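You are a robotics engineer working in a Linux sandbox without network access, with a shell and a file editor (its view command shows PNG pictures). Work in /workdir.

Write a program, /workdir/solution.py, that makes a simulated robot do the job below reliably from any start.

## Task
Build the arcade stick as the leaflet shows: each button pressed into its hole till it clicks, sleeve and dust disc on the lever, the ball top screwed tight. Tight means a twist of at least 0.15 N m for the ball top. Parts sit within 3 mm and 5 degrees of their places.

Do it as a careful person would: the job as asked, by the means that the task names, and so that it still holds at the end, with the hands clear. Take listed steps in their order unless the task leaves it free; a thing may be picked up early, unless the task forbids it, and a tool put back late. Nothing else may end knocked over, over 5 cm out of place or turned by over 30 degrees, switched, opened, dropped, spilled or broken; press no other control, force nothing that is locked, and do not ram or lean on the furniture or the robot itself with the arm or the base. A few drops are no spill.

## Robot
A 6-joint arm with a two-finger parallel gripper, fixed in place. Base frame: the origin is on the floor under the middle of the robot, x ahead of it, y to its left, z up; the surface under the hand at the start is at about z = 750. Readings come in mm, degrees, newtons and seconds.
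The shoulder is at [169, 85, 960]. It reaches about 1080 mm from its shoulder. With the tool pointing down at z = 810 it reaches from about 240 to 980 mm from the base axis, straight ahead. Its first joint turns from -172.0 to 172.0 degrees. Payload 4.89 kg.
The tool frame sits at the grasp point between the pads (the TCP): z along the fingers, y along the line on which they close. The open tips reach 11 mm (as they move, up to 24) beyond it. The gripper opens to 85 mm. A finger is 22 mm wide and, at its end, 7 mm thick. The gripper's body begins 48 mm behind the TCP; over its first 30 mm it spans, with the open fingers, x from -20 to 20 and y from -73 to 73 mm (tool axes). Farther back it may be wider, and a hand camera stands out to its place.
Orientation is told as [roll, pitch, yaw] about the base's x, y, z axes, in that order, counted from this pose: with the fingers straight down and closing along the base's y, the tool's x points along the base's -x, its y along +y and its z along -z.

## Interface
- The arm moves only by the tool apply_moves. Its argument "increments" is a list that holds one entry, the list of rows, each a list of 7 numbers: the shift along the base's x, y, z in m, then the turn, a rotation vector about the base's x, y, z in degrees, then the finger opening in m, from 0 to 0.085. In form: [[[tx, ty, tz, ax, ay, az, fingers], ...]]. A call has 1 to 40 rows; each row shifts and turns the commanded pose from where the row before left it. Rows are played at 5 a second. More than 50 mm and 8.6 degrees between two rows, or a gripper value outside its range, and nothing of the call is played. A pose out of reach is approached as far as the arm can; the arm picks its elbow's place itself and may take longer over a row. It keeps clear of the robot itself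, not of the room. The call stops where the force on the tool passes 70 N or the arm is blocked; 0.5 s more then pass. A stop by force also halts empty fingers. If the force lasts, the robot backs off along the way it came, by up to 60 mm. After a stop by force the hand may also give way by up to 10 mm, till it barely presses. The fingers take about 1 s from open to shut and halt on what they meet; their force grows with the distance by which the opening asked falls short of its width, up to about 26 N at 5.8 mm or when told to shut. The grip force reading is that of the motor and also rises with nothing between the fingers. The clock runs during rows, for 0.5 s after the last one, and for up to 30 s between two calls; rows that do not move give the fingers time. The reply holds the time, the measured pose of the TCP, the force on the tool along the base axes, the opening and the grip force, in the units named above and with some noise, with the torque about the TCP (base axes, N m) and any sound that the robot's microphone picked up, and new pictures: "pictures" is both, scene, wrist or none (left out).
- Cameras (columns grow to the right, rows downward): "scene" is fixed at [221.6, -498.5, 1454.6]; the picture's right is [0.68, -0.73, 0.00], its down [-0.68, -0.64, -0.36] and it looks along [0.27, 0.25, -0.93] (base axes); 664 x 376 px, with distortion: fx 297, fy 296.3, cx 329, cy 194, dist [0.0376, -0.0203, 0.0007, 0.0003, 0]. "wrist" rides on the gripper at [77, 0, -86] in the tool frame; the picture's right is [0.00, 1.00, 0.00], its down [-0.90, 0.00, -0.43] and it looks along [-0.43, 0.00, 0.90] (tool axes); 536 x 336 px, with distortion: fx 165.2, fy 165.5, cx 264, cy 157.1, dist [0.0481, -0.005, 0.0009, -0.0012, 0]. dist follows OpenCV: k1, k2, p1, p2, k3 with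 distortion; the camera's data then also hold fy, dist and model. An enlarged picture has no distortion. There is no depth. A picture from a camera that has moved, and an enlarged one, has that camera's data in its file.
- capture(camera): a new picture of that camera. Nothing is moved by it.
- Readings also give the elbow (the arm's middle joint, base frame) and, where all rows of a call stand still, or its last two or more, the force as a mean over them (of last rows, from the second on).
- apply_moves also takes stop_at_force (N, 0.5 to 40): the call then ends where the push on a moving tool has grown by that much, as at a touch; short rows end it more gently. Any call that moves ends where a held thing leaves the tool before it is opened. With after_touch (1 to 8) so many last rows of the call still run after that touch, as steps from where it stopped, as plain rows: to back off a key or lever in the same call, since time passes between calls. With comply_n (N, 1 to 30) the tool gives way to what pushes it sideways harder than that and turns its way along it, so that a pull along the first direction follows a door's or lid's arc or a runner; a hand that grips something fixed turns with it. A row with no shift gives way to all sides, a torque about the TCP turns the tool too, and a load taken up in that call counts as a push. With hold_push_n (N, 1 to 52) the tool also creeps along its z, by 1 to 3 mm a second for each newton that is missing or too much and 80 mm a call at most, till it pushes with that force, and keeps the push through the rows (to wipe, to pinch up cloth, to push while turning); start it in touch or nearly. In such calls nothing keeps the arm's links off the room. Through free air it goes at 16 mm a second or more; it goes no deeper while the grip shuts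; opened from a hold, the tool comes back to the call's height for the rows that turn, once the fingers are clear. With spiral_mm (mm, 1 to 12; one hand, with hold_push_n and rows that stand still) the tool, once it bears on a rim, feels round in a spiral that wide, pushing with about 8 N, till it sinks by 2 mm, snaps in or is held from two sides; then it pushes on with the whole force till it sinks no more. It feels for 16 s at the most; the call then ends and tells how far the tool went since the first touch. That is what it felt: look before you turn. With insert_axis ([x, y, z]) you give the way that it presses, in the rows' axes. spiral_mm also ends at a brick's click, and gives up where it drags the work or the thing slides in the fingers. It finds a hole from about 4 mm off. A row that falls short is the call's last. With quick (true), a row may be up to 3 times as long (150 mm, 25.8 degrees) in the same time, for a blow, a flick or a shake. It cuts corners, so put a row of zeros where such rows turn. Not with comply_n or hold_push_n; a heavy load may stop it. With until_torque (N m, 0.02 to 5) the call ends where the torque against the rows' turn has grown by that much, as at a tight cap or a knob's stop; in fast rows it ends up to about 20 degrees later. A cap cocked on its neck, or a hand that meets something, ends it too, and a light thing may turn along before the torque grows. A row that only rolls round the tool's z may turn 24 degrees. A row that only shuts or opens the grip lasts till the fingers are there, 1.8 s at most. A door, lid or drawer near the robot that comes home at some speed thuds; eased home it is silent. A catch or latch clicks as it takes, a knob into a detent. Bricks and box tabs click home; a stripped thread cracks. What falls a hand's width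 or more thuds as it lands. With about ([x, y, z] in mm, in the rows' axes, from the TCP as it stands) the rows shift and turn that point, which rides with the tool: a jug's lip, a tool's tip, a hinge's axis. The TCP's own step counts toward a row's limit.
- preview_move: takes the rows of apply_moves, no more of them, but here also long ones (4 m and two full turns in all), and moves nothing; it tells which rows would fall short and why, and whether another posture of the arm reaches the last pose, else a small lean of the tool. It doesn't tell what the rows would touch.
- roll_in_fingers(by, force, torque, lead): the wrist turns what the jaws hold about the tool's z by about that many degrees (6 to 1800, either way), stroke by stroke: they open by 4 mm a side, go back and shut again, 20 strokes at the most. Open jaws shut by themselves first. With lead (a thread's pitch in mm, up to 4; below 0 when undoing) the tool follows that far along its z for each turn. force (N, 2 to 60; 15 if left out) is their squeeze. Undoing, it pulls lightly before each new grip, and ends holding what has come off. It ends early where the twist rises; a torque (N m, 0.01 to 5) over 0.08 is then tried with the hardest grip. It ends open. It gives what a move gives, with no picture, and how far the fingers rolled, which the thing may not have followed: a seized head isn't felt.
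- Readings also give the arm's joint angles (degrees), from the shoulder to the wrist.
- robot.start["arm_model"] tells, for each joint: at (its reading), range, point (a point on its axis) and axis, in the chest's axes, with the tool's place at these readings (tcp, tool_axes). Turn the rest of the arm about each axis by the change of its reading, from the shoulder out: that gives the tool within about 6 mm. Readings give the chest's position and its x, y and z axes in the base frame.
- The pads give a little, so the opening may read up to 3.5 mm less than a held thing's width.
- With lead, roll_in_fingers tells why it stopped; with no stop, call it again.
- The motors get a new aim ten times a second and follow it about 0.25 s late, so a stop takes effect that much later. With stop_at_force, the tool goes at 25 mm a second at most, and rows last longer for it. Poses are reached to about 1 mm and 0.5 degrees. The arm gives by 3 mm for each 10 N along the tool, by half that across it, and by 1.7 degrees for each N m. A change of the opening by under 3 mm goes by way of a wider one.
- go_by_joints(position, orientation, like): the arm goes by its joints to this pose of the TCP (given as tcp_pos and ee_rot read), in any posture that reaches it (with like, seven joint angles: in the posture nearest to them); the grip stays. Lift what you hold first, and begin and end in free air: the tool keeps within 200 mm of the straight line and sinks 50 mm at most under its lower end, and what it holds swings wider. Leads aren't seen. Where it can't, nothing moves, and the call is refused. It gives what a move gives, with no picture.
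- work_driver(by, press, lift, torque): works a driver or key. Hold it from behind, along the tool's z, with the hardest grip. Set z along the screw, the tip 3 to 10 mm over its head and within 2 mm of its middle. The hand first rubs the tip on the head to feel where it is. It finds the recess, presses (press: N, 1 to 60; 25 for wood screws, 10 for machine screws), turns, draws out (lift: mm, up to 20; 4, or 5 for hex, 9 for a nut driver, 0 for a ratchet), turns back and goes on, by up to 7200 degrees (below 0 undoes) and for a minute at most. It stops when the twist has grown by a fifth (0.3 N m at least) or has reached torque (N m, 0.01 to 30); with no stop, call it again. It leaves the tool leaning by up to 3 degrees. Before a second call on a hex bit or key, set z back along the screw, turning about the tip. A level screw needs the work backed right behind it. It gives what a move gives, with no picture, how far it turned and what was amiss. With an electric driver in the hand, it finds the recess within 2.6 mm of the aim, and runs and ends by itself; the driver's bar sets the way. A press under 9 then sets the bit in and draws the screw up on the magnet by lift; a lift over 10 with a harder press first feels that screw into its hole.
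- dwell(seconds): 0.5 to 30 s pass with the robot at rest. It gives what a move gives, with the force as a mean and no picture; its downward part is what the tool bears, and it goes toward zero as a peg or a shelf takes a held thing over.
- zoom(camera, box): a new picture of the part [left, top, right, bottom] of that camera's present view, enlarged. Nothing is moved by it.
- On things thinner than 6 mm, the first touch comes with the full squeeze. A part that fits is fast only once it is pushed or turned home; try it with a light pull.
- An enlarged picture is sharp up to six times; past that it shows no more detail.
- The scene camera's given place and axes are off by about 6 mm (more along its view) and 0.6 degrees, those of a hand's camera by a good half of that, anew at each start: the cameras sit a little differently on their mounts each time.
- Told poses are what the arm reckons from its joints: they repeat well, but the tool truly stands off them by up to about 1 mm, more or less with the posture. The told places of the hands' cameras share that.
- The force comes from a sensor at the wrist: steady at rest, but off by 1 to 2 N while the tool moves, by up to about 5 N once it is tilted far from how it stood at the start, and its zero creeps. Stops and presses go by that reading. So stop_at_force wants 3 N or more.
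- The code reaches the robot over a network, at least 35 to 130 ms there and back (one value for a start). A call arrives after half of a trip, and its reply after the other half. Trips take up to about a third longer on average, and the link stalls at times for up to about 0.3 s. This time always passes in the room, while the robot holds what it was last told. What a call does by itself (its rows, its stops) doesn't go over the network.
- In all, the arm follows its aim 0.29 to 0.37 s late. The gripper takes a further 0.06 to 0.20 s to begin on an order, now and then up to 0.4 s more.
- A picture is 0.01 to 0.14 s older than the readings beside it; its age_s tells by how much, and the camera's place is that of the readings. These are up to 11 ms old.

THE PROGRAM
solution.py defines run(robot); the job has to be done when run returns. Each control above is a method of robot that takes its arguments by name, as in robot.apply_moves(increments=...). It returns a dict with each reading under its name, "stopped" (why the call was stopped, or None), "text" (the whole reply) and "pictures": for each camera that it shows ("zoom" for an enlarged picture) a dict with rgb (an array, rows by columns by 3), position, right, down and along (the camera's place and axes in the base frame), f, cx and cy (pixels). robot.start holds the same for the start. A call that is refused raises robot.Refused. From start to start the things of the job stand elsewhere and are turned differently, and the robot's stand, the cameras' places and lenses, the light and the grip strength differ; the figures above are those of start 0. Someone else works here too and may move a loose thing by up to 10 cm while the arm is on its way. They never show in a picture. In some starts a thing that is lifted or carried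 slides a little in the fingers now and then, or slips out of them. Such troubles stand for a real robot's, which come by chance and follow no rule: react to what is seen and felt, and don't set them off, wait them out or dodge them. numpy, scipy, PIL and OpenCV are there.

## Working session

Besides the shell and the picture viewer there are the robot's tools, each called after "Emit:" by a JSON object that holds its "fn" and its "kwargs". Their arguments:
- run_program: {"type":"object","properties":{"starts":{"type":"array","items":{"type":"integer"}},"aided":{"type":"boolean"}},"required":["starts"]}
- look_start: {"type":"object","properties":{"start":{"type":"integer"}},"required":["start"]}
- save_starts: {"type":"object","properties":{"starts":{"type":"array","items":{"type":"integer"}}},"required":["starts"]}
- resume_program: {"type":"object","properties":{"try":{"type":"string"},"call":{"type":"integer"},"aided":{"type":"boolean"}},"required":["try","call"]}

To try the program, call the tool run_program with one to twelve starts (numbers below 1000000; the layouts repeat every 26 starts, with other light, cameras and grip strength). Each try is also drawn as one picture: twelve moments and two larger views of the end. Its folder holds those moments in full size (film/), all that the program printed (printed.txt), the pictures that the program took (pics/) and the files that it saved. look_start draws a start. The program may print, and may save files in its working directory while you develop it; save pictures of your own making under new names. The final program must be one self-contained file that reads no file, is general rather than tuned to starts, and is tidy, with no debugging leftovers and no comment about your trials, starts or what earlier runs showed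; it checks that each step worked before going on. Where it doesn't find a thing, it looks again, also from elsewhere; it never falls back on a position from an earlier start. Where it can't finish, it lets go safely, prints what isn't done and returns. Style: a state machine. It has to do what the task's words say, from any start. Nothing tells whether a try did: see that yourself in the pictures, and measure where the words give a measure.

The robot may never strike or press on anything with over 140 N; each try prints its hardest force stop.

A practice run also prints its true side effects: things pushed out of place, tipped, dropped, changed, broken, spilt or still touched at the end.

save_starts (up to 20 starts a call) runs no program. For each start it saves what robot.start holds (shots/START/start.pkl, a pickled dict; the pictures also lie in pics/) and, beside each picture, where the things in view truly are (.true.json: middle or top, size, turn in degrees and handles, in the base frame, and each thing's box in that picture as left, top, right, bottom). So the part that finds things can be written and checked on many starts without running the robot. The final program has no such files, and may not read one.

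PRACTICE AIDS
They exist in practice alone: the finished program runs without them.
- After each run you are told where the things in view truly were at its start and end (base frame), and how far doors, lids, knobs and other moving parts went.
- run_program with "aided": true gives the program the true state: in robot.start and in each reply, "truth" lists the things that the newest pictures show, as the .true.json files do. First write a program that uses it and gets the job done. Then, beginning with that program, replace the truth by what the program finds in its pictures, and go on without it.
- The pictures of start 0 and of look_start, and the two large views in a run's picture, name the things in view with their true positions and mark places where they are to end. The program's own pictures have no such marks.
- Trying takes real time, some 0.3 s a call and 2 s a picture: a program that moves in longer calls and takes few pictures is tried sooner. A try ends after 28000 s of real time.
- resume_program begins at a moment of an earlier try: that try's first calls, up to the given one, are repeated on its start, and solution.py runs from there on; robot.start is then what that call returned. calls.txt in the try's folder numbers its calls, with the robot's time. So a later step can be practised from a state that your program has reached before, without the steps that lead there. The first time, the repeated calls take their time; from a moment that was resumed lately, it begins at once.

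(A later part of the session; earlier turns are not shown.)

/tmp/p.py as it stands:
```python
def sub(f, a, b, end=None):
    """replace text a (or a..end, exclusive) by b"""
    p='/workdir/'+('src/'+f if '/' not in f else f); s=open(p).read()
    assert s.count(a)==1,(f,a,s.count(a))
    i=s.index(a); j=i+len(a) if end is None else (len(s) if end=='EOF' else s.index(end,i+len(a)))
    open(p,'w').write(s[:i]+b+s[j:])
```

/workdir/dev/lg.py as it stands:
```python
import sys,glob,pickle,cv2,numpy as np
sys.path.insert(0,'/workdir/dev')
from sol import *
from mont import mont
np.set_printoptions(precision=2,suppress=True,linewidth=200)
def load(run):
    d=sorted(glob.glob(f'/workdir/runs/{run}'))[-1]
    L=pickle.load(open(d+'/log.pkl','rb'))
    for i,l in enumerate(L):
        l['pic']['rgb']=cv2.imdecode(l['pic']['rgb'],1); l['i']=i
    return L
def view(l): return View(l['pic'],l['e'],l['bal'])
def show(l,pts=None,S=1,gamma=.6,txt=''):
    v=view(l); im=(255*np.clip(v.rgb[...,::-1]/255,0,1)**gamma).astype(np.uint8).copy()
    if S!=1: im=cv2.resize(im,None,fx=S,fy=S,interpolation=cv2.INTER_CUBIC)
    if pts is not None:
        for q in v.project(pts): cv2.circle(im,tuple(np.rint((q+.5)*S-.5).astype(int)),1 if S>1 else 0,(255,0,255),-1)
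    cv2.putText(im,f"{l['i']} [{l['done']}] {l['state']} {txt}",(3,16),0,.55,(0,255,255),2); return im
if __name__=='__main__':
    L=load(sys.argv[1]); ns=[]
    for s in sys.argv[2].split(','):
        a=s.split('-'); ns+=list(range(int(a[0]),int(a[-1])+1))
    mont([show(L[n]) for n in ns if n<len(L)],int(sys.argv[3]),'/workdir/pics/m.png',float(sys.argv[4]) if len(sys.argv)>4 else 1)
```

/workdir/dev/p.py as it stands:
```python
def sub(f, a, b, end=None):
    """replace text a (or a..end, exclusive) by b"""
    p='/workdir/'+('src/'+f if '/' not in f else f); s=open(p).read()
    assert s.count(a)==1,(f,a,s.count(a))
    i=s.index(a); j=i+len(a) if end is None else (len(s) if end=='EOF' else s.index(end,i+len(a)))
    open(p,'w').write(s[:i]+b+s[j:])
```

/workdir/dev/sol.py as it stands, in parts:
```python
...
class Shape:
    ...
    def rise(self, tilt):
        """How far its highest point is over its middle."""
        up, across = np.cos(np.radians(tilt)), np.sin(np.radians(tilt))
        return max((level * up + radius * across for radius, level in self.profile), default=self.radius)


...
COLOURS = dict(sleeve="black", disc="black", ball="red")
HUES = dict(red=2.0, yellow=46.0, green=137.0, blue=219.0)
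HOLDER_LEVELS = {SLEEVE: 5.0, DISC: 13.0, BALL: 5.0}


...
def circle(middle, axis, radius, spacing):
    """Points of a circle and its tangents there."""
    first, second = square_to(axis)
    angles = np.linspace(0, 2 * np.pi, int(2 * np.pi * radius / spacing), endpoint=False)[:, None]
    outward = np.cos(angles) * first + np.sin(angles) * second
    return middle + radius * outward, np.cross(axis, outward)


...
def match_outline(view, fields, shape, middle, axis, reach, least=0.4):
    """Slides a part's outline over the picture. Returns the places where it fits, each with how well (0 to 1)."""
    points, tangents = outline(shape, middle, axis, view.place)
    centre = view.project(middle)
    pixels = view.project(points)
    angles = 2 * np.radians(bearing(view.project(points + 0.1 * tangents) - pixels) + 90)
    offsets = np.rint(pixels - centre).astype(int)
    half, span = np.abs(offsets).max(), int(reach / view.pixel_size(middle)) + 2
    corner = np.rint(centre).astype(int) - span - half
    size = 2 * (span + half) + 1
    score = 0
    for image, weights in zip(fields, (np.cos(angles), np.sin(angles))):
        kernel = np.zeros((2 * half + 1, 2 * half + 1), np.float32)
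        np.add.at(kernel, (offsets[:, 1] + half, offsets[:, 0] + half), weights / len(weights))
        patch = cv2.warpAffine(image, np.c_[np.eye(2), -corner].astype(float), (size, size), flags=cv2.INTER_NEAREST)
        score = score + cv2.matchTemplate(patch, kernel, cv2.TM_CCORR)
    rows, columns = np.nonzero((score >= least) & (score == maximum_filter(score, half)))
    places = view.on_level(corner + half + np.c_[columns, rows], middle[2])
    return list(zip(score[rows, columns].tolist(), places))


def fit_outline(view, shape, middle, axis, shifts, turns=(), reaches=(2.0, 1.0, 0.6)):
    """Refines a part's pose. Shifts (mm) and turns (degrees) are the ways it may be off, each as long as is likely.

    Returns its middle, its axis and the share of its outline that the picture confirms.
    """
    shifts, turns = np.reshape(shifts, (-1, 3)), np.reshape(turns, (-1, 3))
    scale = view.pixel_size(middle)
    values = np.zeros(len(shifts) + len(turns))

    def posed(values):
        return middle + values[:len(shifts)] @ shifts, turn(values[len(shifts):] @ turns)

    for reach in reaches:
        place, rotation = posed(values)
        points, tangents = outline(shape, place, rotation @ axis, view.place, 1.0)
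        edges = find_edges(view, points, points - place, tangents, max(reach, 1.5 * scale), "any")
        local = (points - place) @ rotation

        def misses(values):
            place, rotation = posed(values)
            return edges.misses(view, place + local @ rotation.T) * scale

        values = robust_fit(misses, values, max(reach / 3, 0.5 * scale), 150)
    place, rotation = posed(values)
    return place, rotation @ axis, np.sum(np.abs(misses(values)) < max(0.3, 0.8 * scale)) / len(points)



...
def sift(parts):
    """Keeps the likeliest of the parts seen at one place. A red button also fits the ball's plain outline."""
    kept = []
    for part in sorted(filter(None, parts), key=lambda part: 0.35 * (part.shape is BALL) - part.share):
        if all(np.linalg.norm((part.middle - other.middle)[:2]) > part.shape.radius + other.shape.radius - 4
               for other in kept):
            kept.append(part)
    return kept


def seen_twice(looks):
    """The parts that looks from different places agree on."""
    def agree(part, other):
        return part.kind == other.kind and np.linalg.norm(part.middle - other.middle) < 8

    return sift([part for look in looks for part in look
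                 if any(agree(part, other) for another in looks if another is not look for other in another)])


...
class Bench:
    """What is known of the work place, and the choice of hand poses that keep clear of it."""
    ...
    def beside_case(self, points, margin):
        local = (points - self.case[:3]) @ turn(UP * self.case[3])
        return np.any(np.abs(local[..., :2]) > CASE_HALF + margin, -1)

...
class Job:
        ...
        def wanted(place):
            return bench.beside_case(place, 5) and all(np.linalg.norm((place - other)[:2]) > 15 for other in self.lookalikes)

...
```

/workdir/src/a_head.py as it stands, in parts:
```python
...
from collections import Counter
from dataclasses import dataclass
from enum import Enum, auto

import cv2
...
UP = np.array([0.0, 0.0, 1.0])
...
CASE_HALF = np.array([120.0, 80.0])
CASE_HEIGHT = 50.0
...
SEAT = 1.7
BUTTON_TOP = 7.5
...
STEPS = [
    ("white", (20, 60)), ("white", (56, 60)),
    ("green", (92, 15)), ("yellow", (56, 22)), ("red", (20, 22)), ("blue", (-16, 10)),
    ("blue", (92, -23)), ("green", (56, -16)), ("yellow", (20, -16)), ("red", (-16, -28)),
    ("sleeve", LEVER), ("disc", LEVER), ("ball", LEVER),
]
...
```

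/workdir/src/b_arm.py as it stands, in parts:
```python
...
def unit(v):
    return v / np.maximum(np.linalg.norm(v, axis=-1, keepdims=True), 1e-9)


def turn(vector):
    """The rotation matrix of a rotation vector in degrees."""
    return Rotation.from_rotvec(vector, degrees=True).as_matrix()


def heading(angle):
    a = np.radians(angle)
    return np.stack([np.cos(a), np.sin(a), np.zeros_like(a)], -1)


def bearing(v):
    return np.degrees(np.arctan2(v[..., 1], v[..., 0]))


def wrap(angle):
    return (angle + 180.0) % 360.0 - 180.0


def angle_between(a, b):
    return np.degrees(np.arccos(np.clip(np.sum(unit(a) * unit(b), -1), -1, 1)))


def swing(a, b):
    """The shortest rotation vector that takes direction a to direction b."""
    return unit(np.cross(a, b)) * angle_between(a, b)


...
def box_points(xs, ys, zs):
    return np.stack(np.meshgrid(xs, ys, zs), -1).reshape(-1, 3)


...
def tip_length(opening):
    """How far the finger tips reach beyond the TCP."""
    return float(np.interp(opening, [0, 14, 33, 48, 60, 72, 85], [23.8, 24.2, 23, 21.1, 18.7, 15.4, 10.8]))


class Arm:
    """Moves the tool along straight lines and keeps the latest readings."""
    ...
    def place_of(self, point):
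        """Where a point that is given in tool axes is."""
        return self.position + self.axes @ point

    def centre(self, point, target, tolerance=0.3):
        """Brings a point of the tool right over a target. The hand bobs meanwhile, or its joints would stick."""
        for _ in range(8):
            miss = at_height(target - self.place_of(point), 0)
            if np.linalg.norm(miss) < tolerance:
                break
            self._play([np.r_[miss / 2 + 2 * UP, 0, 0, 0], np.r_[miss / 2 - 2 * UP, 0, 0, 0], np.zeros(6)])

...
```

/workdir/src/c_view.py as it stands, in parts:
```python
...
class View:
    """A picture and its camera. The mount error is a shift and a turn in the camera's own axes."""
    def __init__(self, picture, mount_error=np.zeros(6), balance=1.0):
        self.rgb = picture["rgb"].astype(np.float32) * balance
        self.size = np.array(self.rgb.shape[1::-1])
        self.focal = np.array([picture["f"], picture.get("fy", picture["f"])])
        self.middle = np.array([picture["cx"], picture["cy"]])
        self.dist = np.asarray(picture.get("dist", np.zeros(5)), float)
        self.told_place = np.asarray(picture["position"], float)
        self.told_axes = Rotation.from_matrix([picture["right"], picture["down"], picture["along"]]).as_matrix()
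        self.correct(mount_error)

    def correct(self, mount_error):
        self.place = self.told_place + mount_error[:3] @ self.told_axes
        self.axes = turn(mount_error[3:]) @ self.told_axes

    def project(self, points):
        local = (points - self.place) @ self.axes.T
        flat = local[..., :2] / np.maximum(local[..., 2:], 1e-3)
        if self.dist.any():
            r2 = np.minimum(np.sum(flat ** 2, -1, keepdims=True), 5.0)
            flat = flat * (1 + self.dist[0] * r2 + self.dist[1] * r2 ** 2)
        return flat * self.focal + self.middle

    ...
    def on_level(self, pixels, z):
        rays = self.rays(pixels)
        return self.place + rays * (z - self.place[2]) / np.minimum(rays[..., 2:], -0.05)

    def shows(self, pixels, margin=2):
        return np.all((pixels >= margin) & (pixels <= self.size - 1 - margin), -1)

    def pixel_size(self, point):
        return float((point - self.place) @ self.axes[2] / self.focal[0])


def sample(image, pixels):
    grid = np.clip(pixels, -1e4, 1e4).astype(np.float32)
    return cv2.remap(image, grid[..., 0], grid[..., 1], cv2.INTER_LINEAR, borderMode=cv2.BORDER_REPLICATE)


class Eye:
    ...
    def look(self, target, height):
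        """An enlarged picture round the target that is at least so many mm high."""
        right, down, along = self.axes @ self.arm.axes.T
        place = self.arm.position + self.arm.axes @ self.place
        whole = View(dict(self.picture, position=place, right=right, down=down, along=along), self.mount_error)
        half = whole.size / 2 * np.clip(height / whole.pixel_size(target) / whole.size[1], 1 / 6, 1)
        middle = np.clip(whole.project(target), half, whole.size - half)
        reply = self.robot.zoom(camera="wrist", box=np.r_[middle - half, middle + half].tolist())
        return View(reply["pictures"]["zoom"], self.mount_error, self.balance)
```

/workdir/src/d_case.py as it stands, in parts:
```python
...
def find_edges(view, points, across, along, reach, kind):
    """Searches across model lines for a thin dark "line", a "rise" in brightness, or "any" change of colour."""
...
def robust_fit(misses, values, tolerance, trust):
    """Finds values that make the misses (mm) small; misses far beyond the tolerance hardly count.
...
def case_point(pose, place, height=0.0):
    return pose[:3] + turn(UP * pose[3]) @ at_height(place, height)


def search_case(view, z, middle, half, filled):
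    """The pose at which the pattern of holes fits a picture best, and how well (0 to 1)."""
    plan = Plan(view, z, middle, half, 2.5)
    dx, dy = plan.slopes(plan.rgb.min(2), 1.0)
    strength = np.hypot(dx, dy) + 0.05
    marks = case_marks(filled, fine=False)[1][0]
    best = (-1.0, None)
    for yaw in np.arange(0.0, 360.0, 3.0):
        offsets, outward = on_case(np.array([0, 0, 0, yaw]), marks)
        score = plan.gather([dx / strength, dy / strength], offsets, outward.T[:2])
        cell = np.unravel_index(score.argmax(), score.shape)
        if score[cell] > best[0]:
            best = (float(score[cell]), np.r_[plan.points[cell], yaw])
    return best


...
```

View /workdir/pics/m.png

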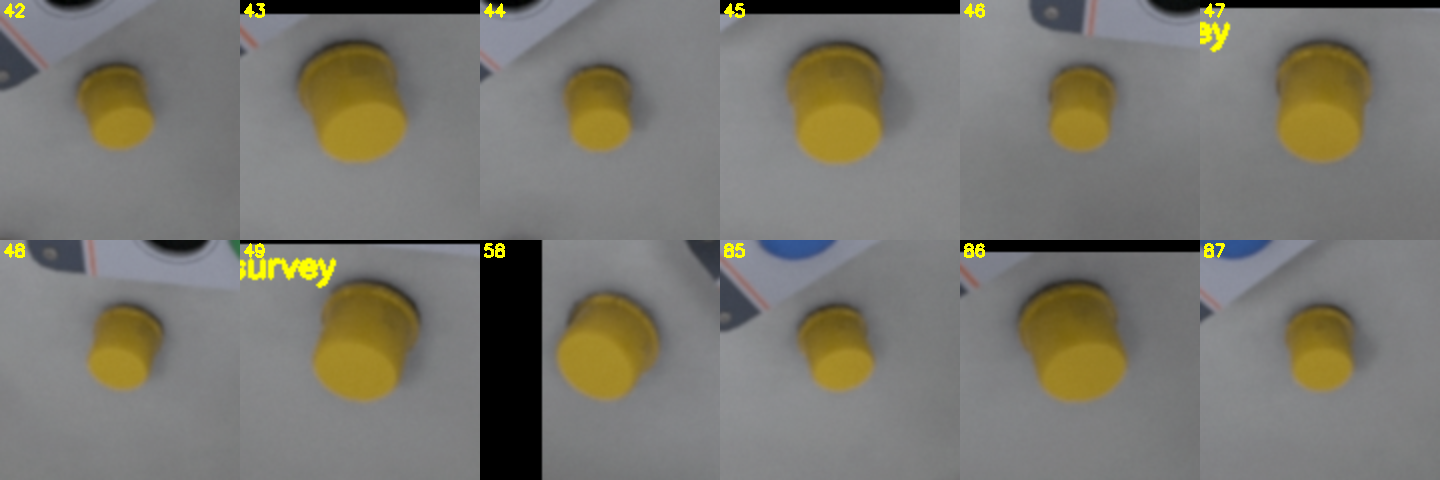

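```bash
cd /workdir && cp -r src bak/src_b && cat > src/e_parts.py <<'EOF'


# ---------------------------------------------------------------- the loose parts

@dataclass(frozen=True)
class Shape:
    """A round part. Levels count along its axis from its middle, which is where it is gripped when it stands."""
    profile: tuple             # (radius, level) from bottom to top
    radius: float
    foot: float                # height of the middle when it stands
    grip_depth: float          # how far the finger tips reach past the middle
    tilts: tuple = (0,)        # the tilts at which it can rest
    bore: float = 0.0
    holder: float = 0.0        # how much higher it stands on the kit's holder

    @property
    def ends(self):
        return np.array([self.profile[0][1], self.profile[-1][1]] if self.profile else [0.0, 0.0])

    def rise(self, tilt):
        """How far its highest point is over its middle."""
        up, across = np.cos(np.radians(tilt)), np.sin(np.radians(tilt))
        return max((level * up + radius * across for radius, level in self.profile), default=self.radius)

    def drop(self, tilt):
        """How high its middle is over what it rests on."""
        return self.rise(180 - tilt) if self.profile else self.foot

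    def radius_at(self, levels):
        return np.interp(levels, *np.transpose(self.profile)[::-1], left=0, right=0) if self.profile else self.radius


def button_shape(radius, foot, grip_depth):
    corners = ((3.5, -foot), (1.85, 2 - foot), (1.85, -1.7), (0, -1.7), (0, 0.8), (1, 1.9), (3.9, 1.9), (4.1, 4.55))
    profile = tuple((radius - inset, level) for inset, level in corners) + ((0.0, BUTTON_TOP - SEAT),)
    return Shape(profile, radius, foot, grip_depth, tilts=(0, 85, 180))


BUTTON = button_shape(16.5, foot=25.7, grip_depth=8.0)
SMALL_BUTTON = button_shape(13.5, foot=22.7, grip_depth=7.0)
SLEEVE = Shape(((6.75, -12.5), (6.75, 12.1)), 6.75, foot=12.5, grip_depth=5.0, tilts=(0, 90), bore=4.7, holder=5.0)
DISC = Shape(((18.95, -1.0), (18.95, 1.0)), 19.0, foot=1.0, grip_depth=5.0, bore=7.3, holder=13.0)
BALL = Shape((), 17.35, foot=16.2, grip_depth=9.0, holder=5.0)
SHAPES = dict(white=SMALL_BUTTON, red=BUTTON, yellow=BUTTON, green=BUTTON, blue=BUTTON,
              sleeve=SLEEVE, disc=DISC, ball=BALL)
COLOURS = dict(sleeve="black", disc="black", ball="red")
HUES = dict(red=2.0, yellow=46.0, green=137.0, blue=219.0)


@dataclass(eq=False)
class Part:
    kind: str
    middle: np.ndarray
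    axis: np.ndarray
    share: float = 1.0         # how much of its outline the pictures confirm

    @property
    def shape(self):
        return SHAPES[self.kind]

    @property
    def tilt(self):
        return angle_between(self.axis, UP)

    @property
    def centre(self):
        """The point half way between its ends."""
        return self.middle + self.shape.ends.mean() * self.axis

    @property
    def spread(self):
        """How far it reaches out from its centre, seen from above."""
        return np.hypot(self.shape.radius, np.ptp(self.shape.ends) / 2 * np.sin(np.radians(self.tilt)))


def square_to(axis):
    first = unit(np.cross(axis, UP if abs(axis[2]) < 0.9 else [1.0, 0.0, 0.0]))
    return first, np.cross(axis, first)


def directions(around, within, spacing):
    """Directions spread evenly up to some angle from a given one."""
    first, second = square_to(around)
    found = []
    for tilt in np.radians(np.arange(0, within + 0.1, spacing)):
        ways = heading(np.linspace(0, 360, int(360 * np.sin(tilt) / spacing) + 1, endpoint=False))
        found += list(np.cos(tilt) * around + np.sin(tilt) * ways[:, :2] @ [first, second])
    return found


def circle(middle, axis, radius, spacing):
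    """Points of a circle and its tangents there."""
    first, second = square_to(axis)
    angles = np.linspace(0, 2 * np.pi, int(2 * np.pi * radius / spacing), endpoint=False)[:, None]
    cos, sin = np.cos(angles), np.sin(angles)
    return middle + radius * (cos * first + sin * second), cos * second - sin * first


def outline(view, shape, middle, axis, spacing):
    """The edges that a part shows to a camera, as points and tangents."""
    sight = unit(view.place - middle)
    if shape is BALL:
        near = shape.radius / np.linalg.norm(view.place - middle)
        return circle(middle + sight * shape.radius * near, sight, shape.radius * np.sqrt(1 - near ** 2), spacing)
    apart = np.linalg.norm(np.diff(shape.profile, axis=0), axis=1) > min(1.6, 4 * view.pixel_size(middle))
    corners = [corner for corner, distinct in zip(shape.profile, np.r_[True, apart]) if distinct]
    corners += [(shape.bore, level) for level in shape.ends]
    lines = [circle(middle + level * axis, axis, radius, spacing) for radius, level in corners]
    side = np.cross(axis, sight)
    for (radius, bottom), (_, top) in zip(shape.profile, shape.profile[1:]):
        levels = np.arange(bottom + 2, top - 1, spacing / max(np.linalg.norm(side), 0.01))[:, None]
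        for sign in (-1, 1):
            lines.append((middle + levels * axis + sign * radius * unit(side), np.tile(axis, (len(levels), 1))))
    points, tangents = (np.vstack(part) for part in zip(*lines))
    onward = points[:, None] - middle + unit(view.place - points)[:, None] * np.geomspace(0.4, 36, 22)[:, None]
    levels = onward @ axis
    radii = np.linalg.norm(onward - levels[..., None] * axis, axis=-1)
    hidden = np.any((radii < shape.radius_at(levels) - 0.05) & (radii > shape.bore + 0.05), 1)
    return points[~hidden], tangents[~hidden]


def unhidden(view, points, tangents):
    """Leaves out what the fingers or the case hide; also gives the count that a score is to be taken of."""
    seen = ~view.hides(points)
    return points[seen], tangents[seen], max(seen.sum(), 0.6 * len(points))


def match_outline(view, shape, middle, axis, reach, least):
    """Slides a part's outline over the picture. Returns the places where it fits, each with how well (0 to 1)."""
    points, tangents = outline(view, shape, middle, axis, 1.5)
    count = len(points)
    if reach <= NEARLY_KNOWN:
        points, tangents, count = unhidden(view, points, tangents)
    centre, pixels = view.project(middle), view.project(points)
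    if len(points) < 10 or not view.shows(centre, -40):
        return []
    angles = 2 * np.radians(bearing(view.project(points + 0.1 * tangents) - pixels) + 90)
    offsets = np.rint(pixels - centre).astype(int)
    half, span = np.abs(offsets).max(), int(reach / view.pixel_size(middle)) + 2
    corner = np.rint(centre).astype(int) - span - half
    size = 2 * (span + half) + 1
    score = 0
    for image, weights in zip(view.edge_field, (np.cos(angles), np.sin(angles))):
        kernel = np.zeros((2 * half + 1, 2 * half + 1), np.float32)
        np.add.at(kernel, (offsets[:, 1] + half, offsets[:, 0] + half), weights / count)
        patch = cv2.warpAffine(image, np.c_[np.eye(2), -corner].astype(float), (size, size), flags=cv2.INTER_NEAREST)
        score = score + cv2.matchTemplate(patch, kernel, cv2.TM_CCORR)
    rows, columns = np.nonzero((score >= least) & (score == maximum_filter(score, half)))
    places = view.on_level(corner + half + np.c_[columns, rows], middle[2])
    return sorted(zip(score[rows, columns].tolist(), places), key=lambda match: -match[0])


def fit_outline(views, part, shifts, turns=(), reaches=(1.0, 0.6)):
    """Refines a part's pose. Shifts (mm) and turns (degrees) are the ways it may be off, each as long as is likely."""
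    shifts, turns = np.reshape(shifts, (-1, 3)), np.reshape(turns, (-1, 3))
    scales = [view.pixel_size(part.middle) for view in views]
    values = np.zeros(len(shifts) + len(turns))

    def posed(values):
        return part.middle + values[:len(shifts)] @ shifts, turn(values[len(shifts):] @ turns)

    def misses(values):
        place, rotation = posed(values)
        return [edges.misses(view, place + local @ rotation.T) * scale
                for view, scale, (local, edges, _) in zip(views, scales, sightings)]

    for reach in reaches:
        place, rotation = posed(values)
        sightings = []
        for view, scale in zip(views, scales):
            points, tangents, count = unhidden(view, *outline(view, part.shape, place, rotation @ part.axis, 1.0))
            if len(points) < 10 or not view.shows(view.project(place)):
                return replace(part, share=0.0)
            edges = find_edges(view, points, points - place, tangents, max(reach, 1.5 * scale), "any")
            sightings.append(((points - place) @ rotation, edges, count))
        values = robust_fit(lambda v: np.concatenate(misses(v)), values, max(reach / 3, 0.5 * max(scales)), 150)
    place, rotation = posed(values)
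    share = min(np.sum(np.abs(miss) < max(0.3, 0.8 * scale)) / count
                for miss, scale, (_, _, count) in zip(misses(values), scales, sightings))
    return Part(part.kind, place, rotation @ part.axis, share)


def kind_by_colour(view, part):
    """Which of the kit's parts of the same shape has the colour that a picture shows at a part's place, if any."""
    def mean(points):
        return np.median(sample(view.rgb, view.project(points)[None])[0], 0) + 1.0

    shape, sight = part.shape, unit(view.place - part.middle)
    if shape.profile and part.axis @ sight > 0.4:
        top = part.middle + shape.ends[1] * part.axis
        own = mean(circle(top, part.axis, (shape.radius + shape.bore) / 2, 1.0)[0])
    else:
        own = mean(circle(part.centre, sight, 0.5 * shape.radius, 1.0)[0])
    brightness = own.mean() / mean(circle(part.centre, sight, shape.radius + 16, 3.0)[0]).mean()
    hue, saturation, _ = colorsys.rgb_to_hsv(*own)
    fits = {name: saturation > 0.42 and abs(wrap(360 * hue - known)) < 16 for name, known in HUES.items()}
    fits.update(white=saturation < 0.25 and brightness > 0.65, black=saturation < 0.35 and brightness < 0.8)
    return next((kind for kind in SHAPES if SHAPES[kind] is shape and fits[COLOURS.get(kind, kind)]), None)


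def scan(view, kind, axis, level, wanted, least):
    """Where in a whole picture a part may be, at a given axis and height; a part's share is how well it fits."""
    tiles = box_points(np.arange(34.0, view.size[0], 67), np.arange(34.0, view.size[1], 67), [0])[:, :2]
    places = view.on_level(tiles, level)
    for place in places[(np.linalg.norm(places - view.place, axis=1) < 750) & wanted(places, 45)]:
        reach = max(35 * view.pixel_size(place), NEARLY_KNOWN + 1)
        for score, middle in match_outline(view, SHAPES[kind], place, axis, reach, least):
            if wanted(middle, 0) and view.shows(view.project(middle), 8):
                yield Part(kind, middle, axis, score)


def sift(parts):
    """Keeps the likeliest of the parts seen at one place. A red button also fits the ball's plain outline."""
    kept = []
    for part in sorted(parts, key=lambda part: 0.35 * (part.shape is BALL) - part.share):
        if not any(overlap(part, other) for other in kept):
            kept.append(part)
    return kept


def overlap(part, other):
    return np.linalg.norm((part.centre - other.centre)[:2]) < part.shape.radius + other.shape.radius - 4


def find_standing(view, table, wanted):
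    """The parts that a picture shows standing on the table or their holder."""
    parts = []
    for kind in ("red", "white", "sleeve", "disc", "ball"):
        shape = SHAPES[kind]
        level = table + shape.foot + shape.holder * (shape is DISC)
        for part in scan(view, kind, UP, level, wanted, 0.45):
            part.kind = kind_by_colour(view, part)
            if part.kind:
                depth = unit(view.place - part.middle) * (5.0 if shape.holder else 0.5)
                part = fit_outline([view], part, [[5.0, 0, 0], [0, 5.0, 0], depth], reaches=(2.0, 1.0, 0.6))
                part.middle = view.on_level(view.project(part.middle), level)
                parts += [part] * bool(part.share > (0.7 if shape is BALL else 0.5))
    return sift(parts)


def seen_twice(looks):
    """The parts that looks from different places agree on."""
    def agree(part, other):
        return part.kind == other.kind and np.linalg.norm(part.middle - other.middle) < 8

    return sift([part for look in looks for part in look
                 if any(agree(part, other) for another in looks if another is not look for other in another)])


def crossing(views, places):
    """Where the lines of sight to a place seen in each picture cross, and by how much they miss each other."""
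    if len(views) == 1:
        return places[0], 0.0
    rays = [unit(place - view.place) for view, place in zip(views, places)]
    across = [np.eye(3) - np.outer(ray, ray) for ray in rays]
    point = np.linalg.solve(sum(across) + 1e-6 * np.eye(3), sum(a @ place for a, place in zip(across, places)))
    return point, sum(np.linalg.norm(a @ (point - place)) for a, place in zip(across, places))


def best_pose(views, part, axes, reach):
    """The pose near a part's place, with one of some axes, that fits the pictures best."""
    best = replace(part, share=0.0)
    for axis in axes:
        middle = part.centre - part.shape.ends.mean() * axis
        matches = [match_outline(view, part.shape, middle, axis, reach, 0.15) for view in views]
        if all(matches):
            scores, places = zip(*(found[0] for found in matches))
            middle, miss = crossing(views, places)
            score = np.mean(scores) - max(miss - 1.5, 0) / 20
            if score > best.share and np.linalg.norm(middle - part.middle) < 80:
                best = Part(part.kind, middle, axis, score)
    return best


def find_pose(views, part, within, reach):
    """Measures a part that is near a place, with its axis within some angle of the one it had."""
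    within *= part.shape is not BALL
    part = best_pose(views, part, directions(part.axis, within, 7.5), reach)
    part = best_pose(views, part, directions(part.axis, min(within, 9), 3.0), 5.0)
    part = fit_outline(views, part, 3 * np.eye(3), np.multiply(square_to(part.axis), min(within, 3)))
    if part.shape.bore and part.axis[2] < 0:
        part.axis = -part.axis
    return part if all(kind_by_colour(view, part) == part.kind for view in views) else replace(part, share=0.0)


def find_held(view, part, tool_axes):
    """Measures a held part that may have slid or swung between the fingers."""
    x, y, z = tool_axes.T
    best = replace(part, share=0.0)
    for angle in (0,) if part.shape is BALL else range(-24, 25, 3):
        for sunk in (0.0, 2.5, 5.0):
            axis = turn(angle * y) @ part.axis
            for score, place in match_outline(view, part.shape, part.middle + sunk * z, axis, 8.0, 0.2)[:1]:
                score -= abs(angle) / 200 + sunk / 60
                best = Part(part.kind, place, axis, score) if score > best.share else best
    play = 6 if np.linalg.norm(best.middle - part.middle) > 2.4 or angle_between(best.axis, part.axis) > 1 else 1
    return fit_outline([view], best, [1.5 * play * x, y, 0.7 * play * z], [0.5 * play * y], (0.7, 0.6, 0.5))


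EOF
sed -n '/^def find_thread/,$p' bak/src_b/e_parts.py >> src/e_parts.py
cat > /tmp/q.py <<'EOF'
import sys; sys.path.insert(0,'/workdir/dev')
from p import sub
C='c_view.py'
sub('a_head.py','from dataclasses import dataclass\nfrom enum import Enum, auto\n','from dataclasses import dataclass, replace\nfrom enum import Enum, auto\nfrom functools import cached_property\n')
sub('e_parts.py','HUES = dict(red=2.0, yellow=46.0, green=137.0, blue=219.0)\n','HUES = dict(red=2.0, yellow=46.0, green=137.0, blue=219.0)\nNEARLY_KNOWN = 10.0            # a part placed this well shows or hides the same edges as expected\n')
sub(C,'''        self.correct(mount_error)

    def correct''','''        self.correct(mount_error)
        self.blocks = []       # what is known to be in the way: (middle, axes, half sizes)
        self.blur = 1.0

    def correct''')
sub(C,'''

def sample(''','''
    def hides(self, points):
        hidden = np.zeros(len(points), bool)
        for middle, axes, half in self.blocks:
            start, way = (points - middle) @ axes, (self.place - points) @ axes + 1e-9
            ends = (np.array([-half, half])[:, None] - start) / way
            hidden |= np.maximum(ends.min(0).max(1), 0) < ends.max(0).min(1)
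        return hidden

    @cached_property
    def edge_field(self):
        """The direction of the edges at each pixel as a doubled angle; faint where they are lost in the grain."""
        smooth = cv2.GaussianBlur(np.log(self.rgb + 12), (0, 0), self.blur)
        dy, dx = np.gradient(smooth, axis=(0, 1))
        xx, yy, xy = (dx * dx).sum(2), (dy * dy).sum(2), (dx * dy).sum(2)
        power = xx + yy + 4 * np.median(xx + yy) + 1e-6
        return (xx - yy) / power, 2 * xy / power


def sample(''')
sub(C,'''        return View(reply["pictures"]["zoom"], self.mount_error, self.balance)''','''        view = View(reply["pictures"]["zoom"], self.mount_error, self.balance)
        view.blur = np.clip(0.45 / max(view.pixel_size(target), 0.1), 1.0, 2.0)
        view.blocks = self.arm.finger_blocks()
        return view
''')
sub('b_arm.py','    def centre(self,','''    def finger_blocks(self):
        """The fingers as boxes (middle, axes, half sizes); the pads close a little over what they hold."""
        return [(self.place_of([0, side * (self.width / 2 + 4), tip_length(self.width) - 25]), self.axes,
                 np.array([11.0, 5.2, 25.0])) for side in (-1, 1)]

    def centre(self,''')
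sub('d_case.py','def search_case(','''def case_block(pose):
    """The case as a box: its middle, axes and half sizes."""
    return case_point(pose, (0, 0), -CASE_HEIGHT / 2), turn(UP * pose[3]), np.r_[CASE_HALF, CASE_HEIGHT / 2 - 0.5]


def search_case(''')
sub('dev/lg.py',"def view(l): return View(l['pic'],l['e'],l['bal'])",'''def view(l):
    v=View(l['pic'],l['e'],l['bal'])
    a=Arm.__new__(Arm); a.position,a.axes,a.width=l['p'],l['R'],l['w']; v.blocks=a.finger_blocks()
    if l['case'] is not None: v.blocks.append(case_block(l['case']))
    v.blur=l.get('blur') or np.clip(.45/v.pixel_size(v.on_level(v.size/2,840 if l['state']=='align' else 765)),1,2)
    return v''')
EOF
python3 /tmp/q.py; dev/build.sh
cat > /tmp/j.py <<'EOF'
import sys,time; sys.path.insert(0,'/workdir/dev')
from lg import *
out={}
for r in('010_start0','010_start5','010_start14','013_start26','013_start29','013_start30','013_start39','013_start27'):
    L=load(r); seen=set()
    for a,l in zip(L,L[1:]):
        if l['state']=='align' and a['state']=='align' and a['n']==l['n']-1 and l['done'] not in seen:
            seen.add(l['done']); k=STEPS[l['done']][0]; v=view(l); x,y,z=l['R'].T
            p0=Part(k,l['p']+l['R']@l['hold'][0],l['R']@l['hold'][1]); p=find_held(v,p0,l['R'])
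            out.setdefault(k if k not in HUES else 'b',[]).append(np.r_[(p.middle-p0.middle)@l['R'],swing(p0.axis,p.axis)@y,p.share])
for k,o in out.items():
    o=np.array(o); print(k,len(o),'mean',o.mean(0),'sd',o.std(0),'max',abs(o).max(0),'minshare',o[:,4].min().round(2))
    if k in('sleeve','disc'): print(o.T)
for r in('013_start26','013_start28','013_start30','013_start39'):
    L=[l for l in load(r) if l['state']=='survey' and l['done']==0]; b=Bench(None); b.case=L[0]['case']; t=time.time()
    looks=[sift([p for l in L[i:i+2] for p in find_standing(view(l),b.table,lambda q,m:b.beside_case(q,5-m))]) for i in range(0,len(L),2)]
    print(r,len(L),round(time.time()-t),[f'{p.kind}{p.share:.2f}' for p in seen_twice(looks)],sum(map(len,looks)))
EOF
python3 /tmp/j.py
```

```text
white 16 mean [ 0.34  0.12 -0.02 -0.03  0.87] sd [0.59 0.61 0.08 0.03 0.05] max [1.69 1.07 0.19 0.1  0.92] minshare 0.69
b 64 mean [ 0.26  0.27 -0.01 -0.07  0.92] sd [0.66 0.61 0.32 0.16 0.02] max [1.8  1.32 2.1  1.27 0.96] minshare 0.86
sleeve 8 mean [0.06 0.28 0.02 0.03 0.82] sd [0.59 0.83 0.08 0.05 0.05] max [1.61 1.47 0.17 0.1  0.89] minshare 0.72
[[-0.06 -0.21 -0.21  1.61 -0.14 -0.32 -0.12 -0.03]
 [-0.69  0.56  1.47  1.14  0.43  0.8  -0.52 -0.93]
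 [ 0.01 -0.17  0.05  0.08  0.06 -0.    0.05  0.1 ]
 [ 0.08  0.05 -0.02  0.02  0.1   0.05 -0.01 -0.05]
 [ 0.81  0.72  0.82  0.88  0.83  0.79  0.82  0.89]]
disc 7 mean [-0.51  0.22 -0.26 -0.09  0.92] sd [0.72 0.85 0.19 0.08 0.06] max [2.2  1.52 0.65 0.23 0.97] minshare 0.79
[[ 0.16 -0.36 -0.38 -0.42 -0.09 -2.2  -0.26]
 [-0.95  0.68  1.52  0.74  0.69 -0.71 -0.43]
 [-0.31 -0.16 -0.16 -0.22  0.01 -0.65 -0.35]
 [-0.15 -0.06 -0.08 -0.1   0.04 -0.03 -0.23]
 [ 0.95  0.94  0.92  0.95  0.97  0.79  0.96]]
ball 5 mean [-0.75  0.53 -0.11  0.    0.98] sd [0.72 0.53 0.2  0.   0.02] max [1.66 1.1  0.37 0.   1.  ] minshare 0.94
013_start26 12 5 ['disc0.75', 'sleeve0.73', 'white0.73', 'red0.72', 'blue0.71', 'green0.71', 'red0.69', 'yellow0.69', 'blue0.68', 'yellow0.67', 'green0.66', 'ball0.97', 'white0.61'] 53
013_start28 12 5 ['white0.71', 'disc0.70', 'green0.67', 'white0.66', 'sleeve0.66', 'yellow0.64', 'blue0.64', 'red0.64', 'yellow0.63', 'green0.62', 'blue0.62', 'red0.61', 'ball0.88'] 53
013_start30 8 3 ['sleeve0.81', 'disc0.78', 'red0.77', 'blue0.76', 'red0.76', 'green0.75', 'blue0.74', 'yellow0.73', 'white0.73', 'yellow0.72', 'green0.72', 'white0.69', 'ball0.94'] 42
013_start39 20 6 ['sleeve0.75', 'green0.75', 'disc0.74', 'red0.74', 'yellow0.73', 'red0.72', 'yellow0.72', 'green0.72', 'blue0.71', 'blue0.71', 'white0.68', 'white0.67', 'ball0.85'] 58
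```

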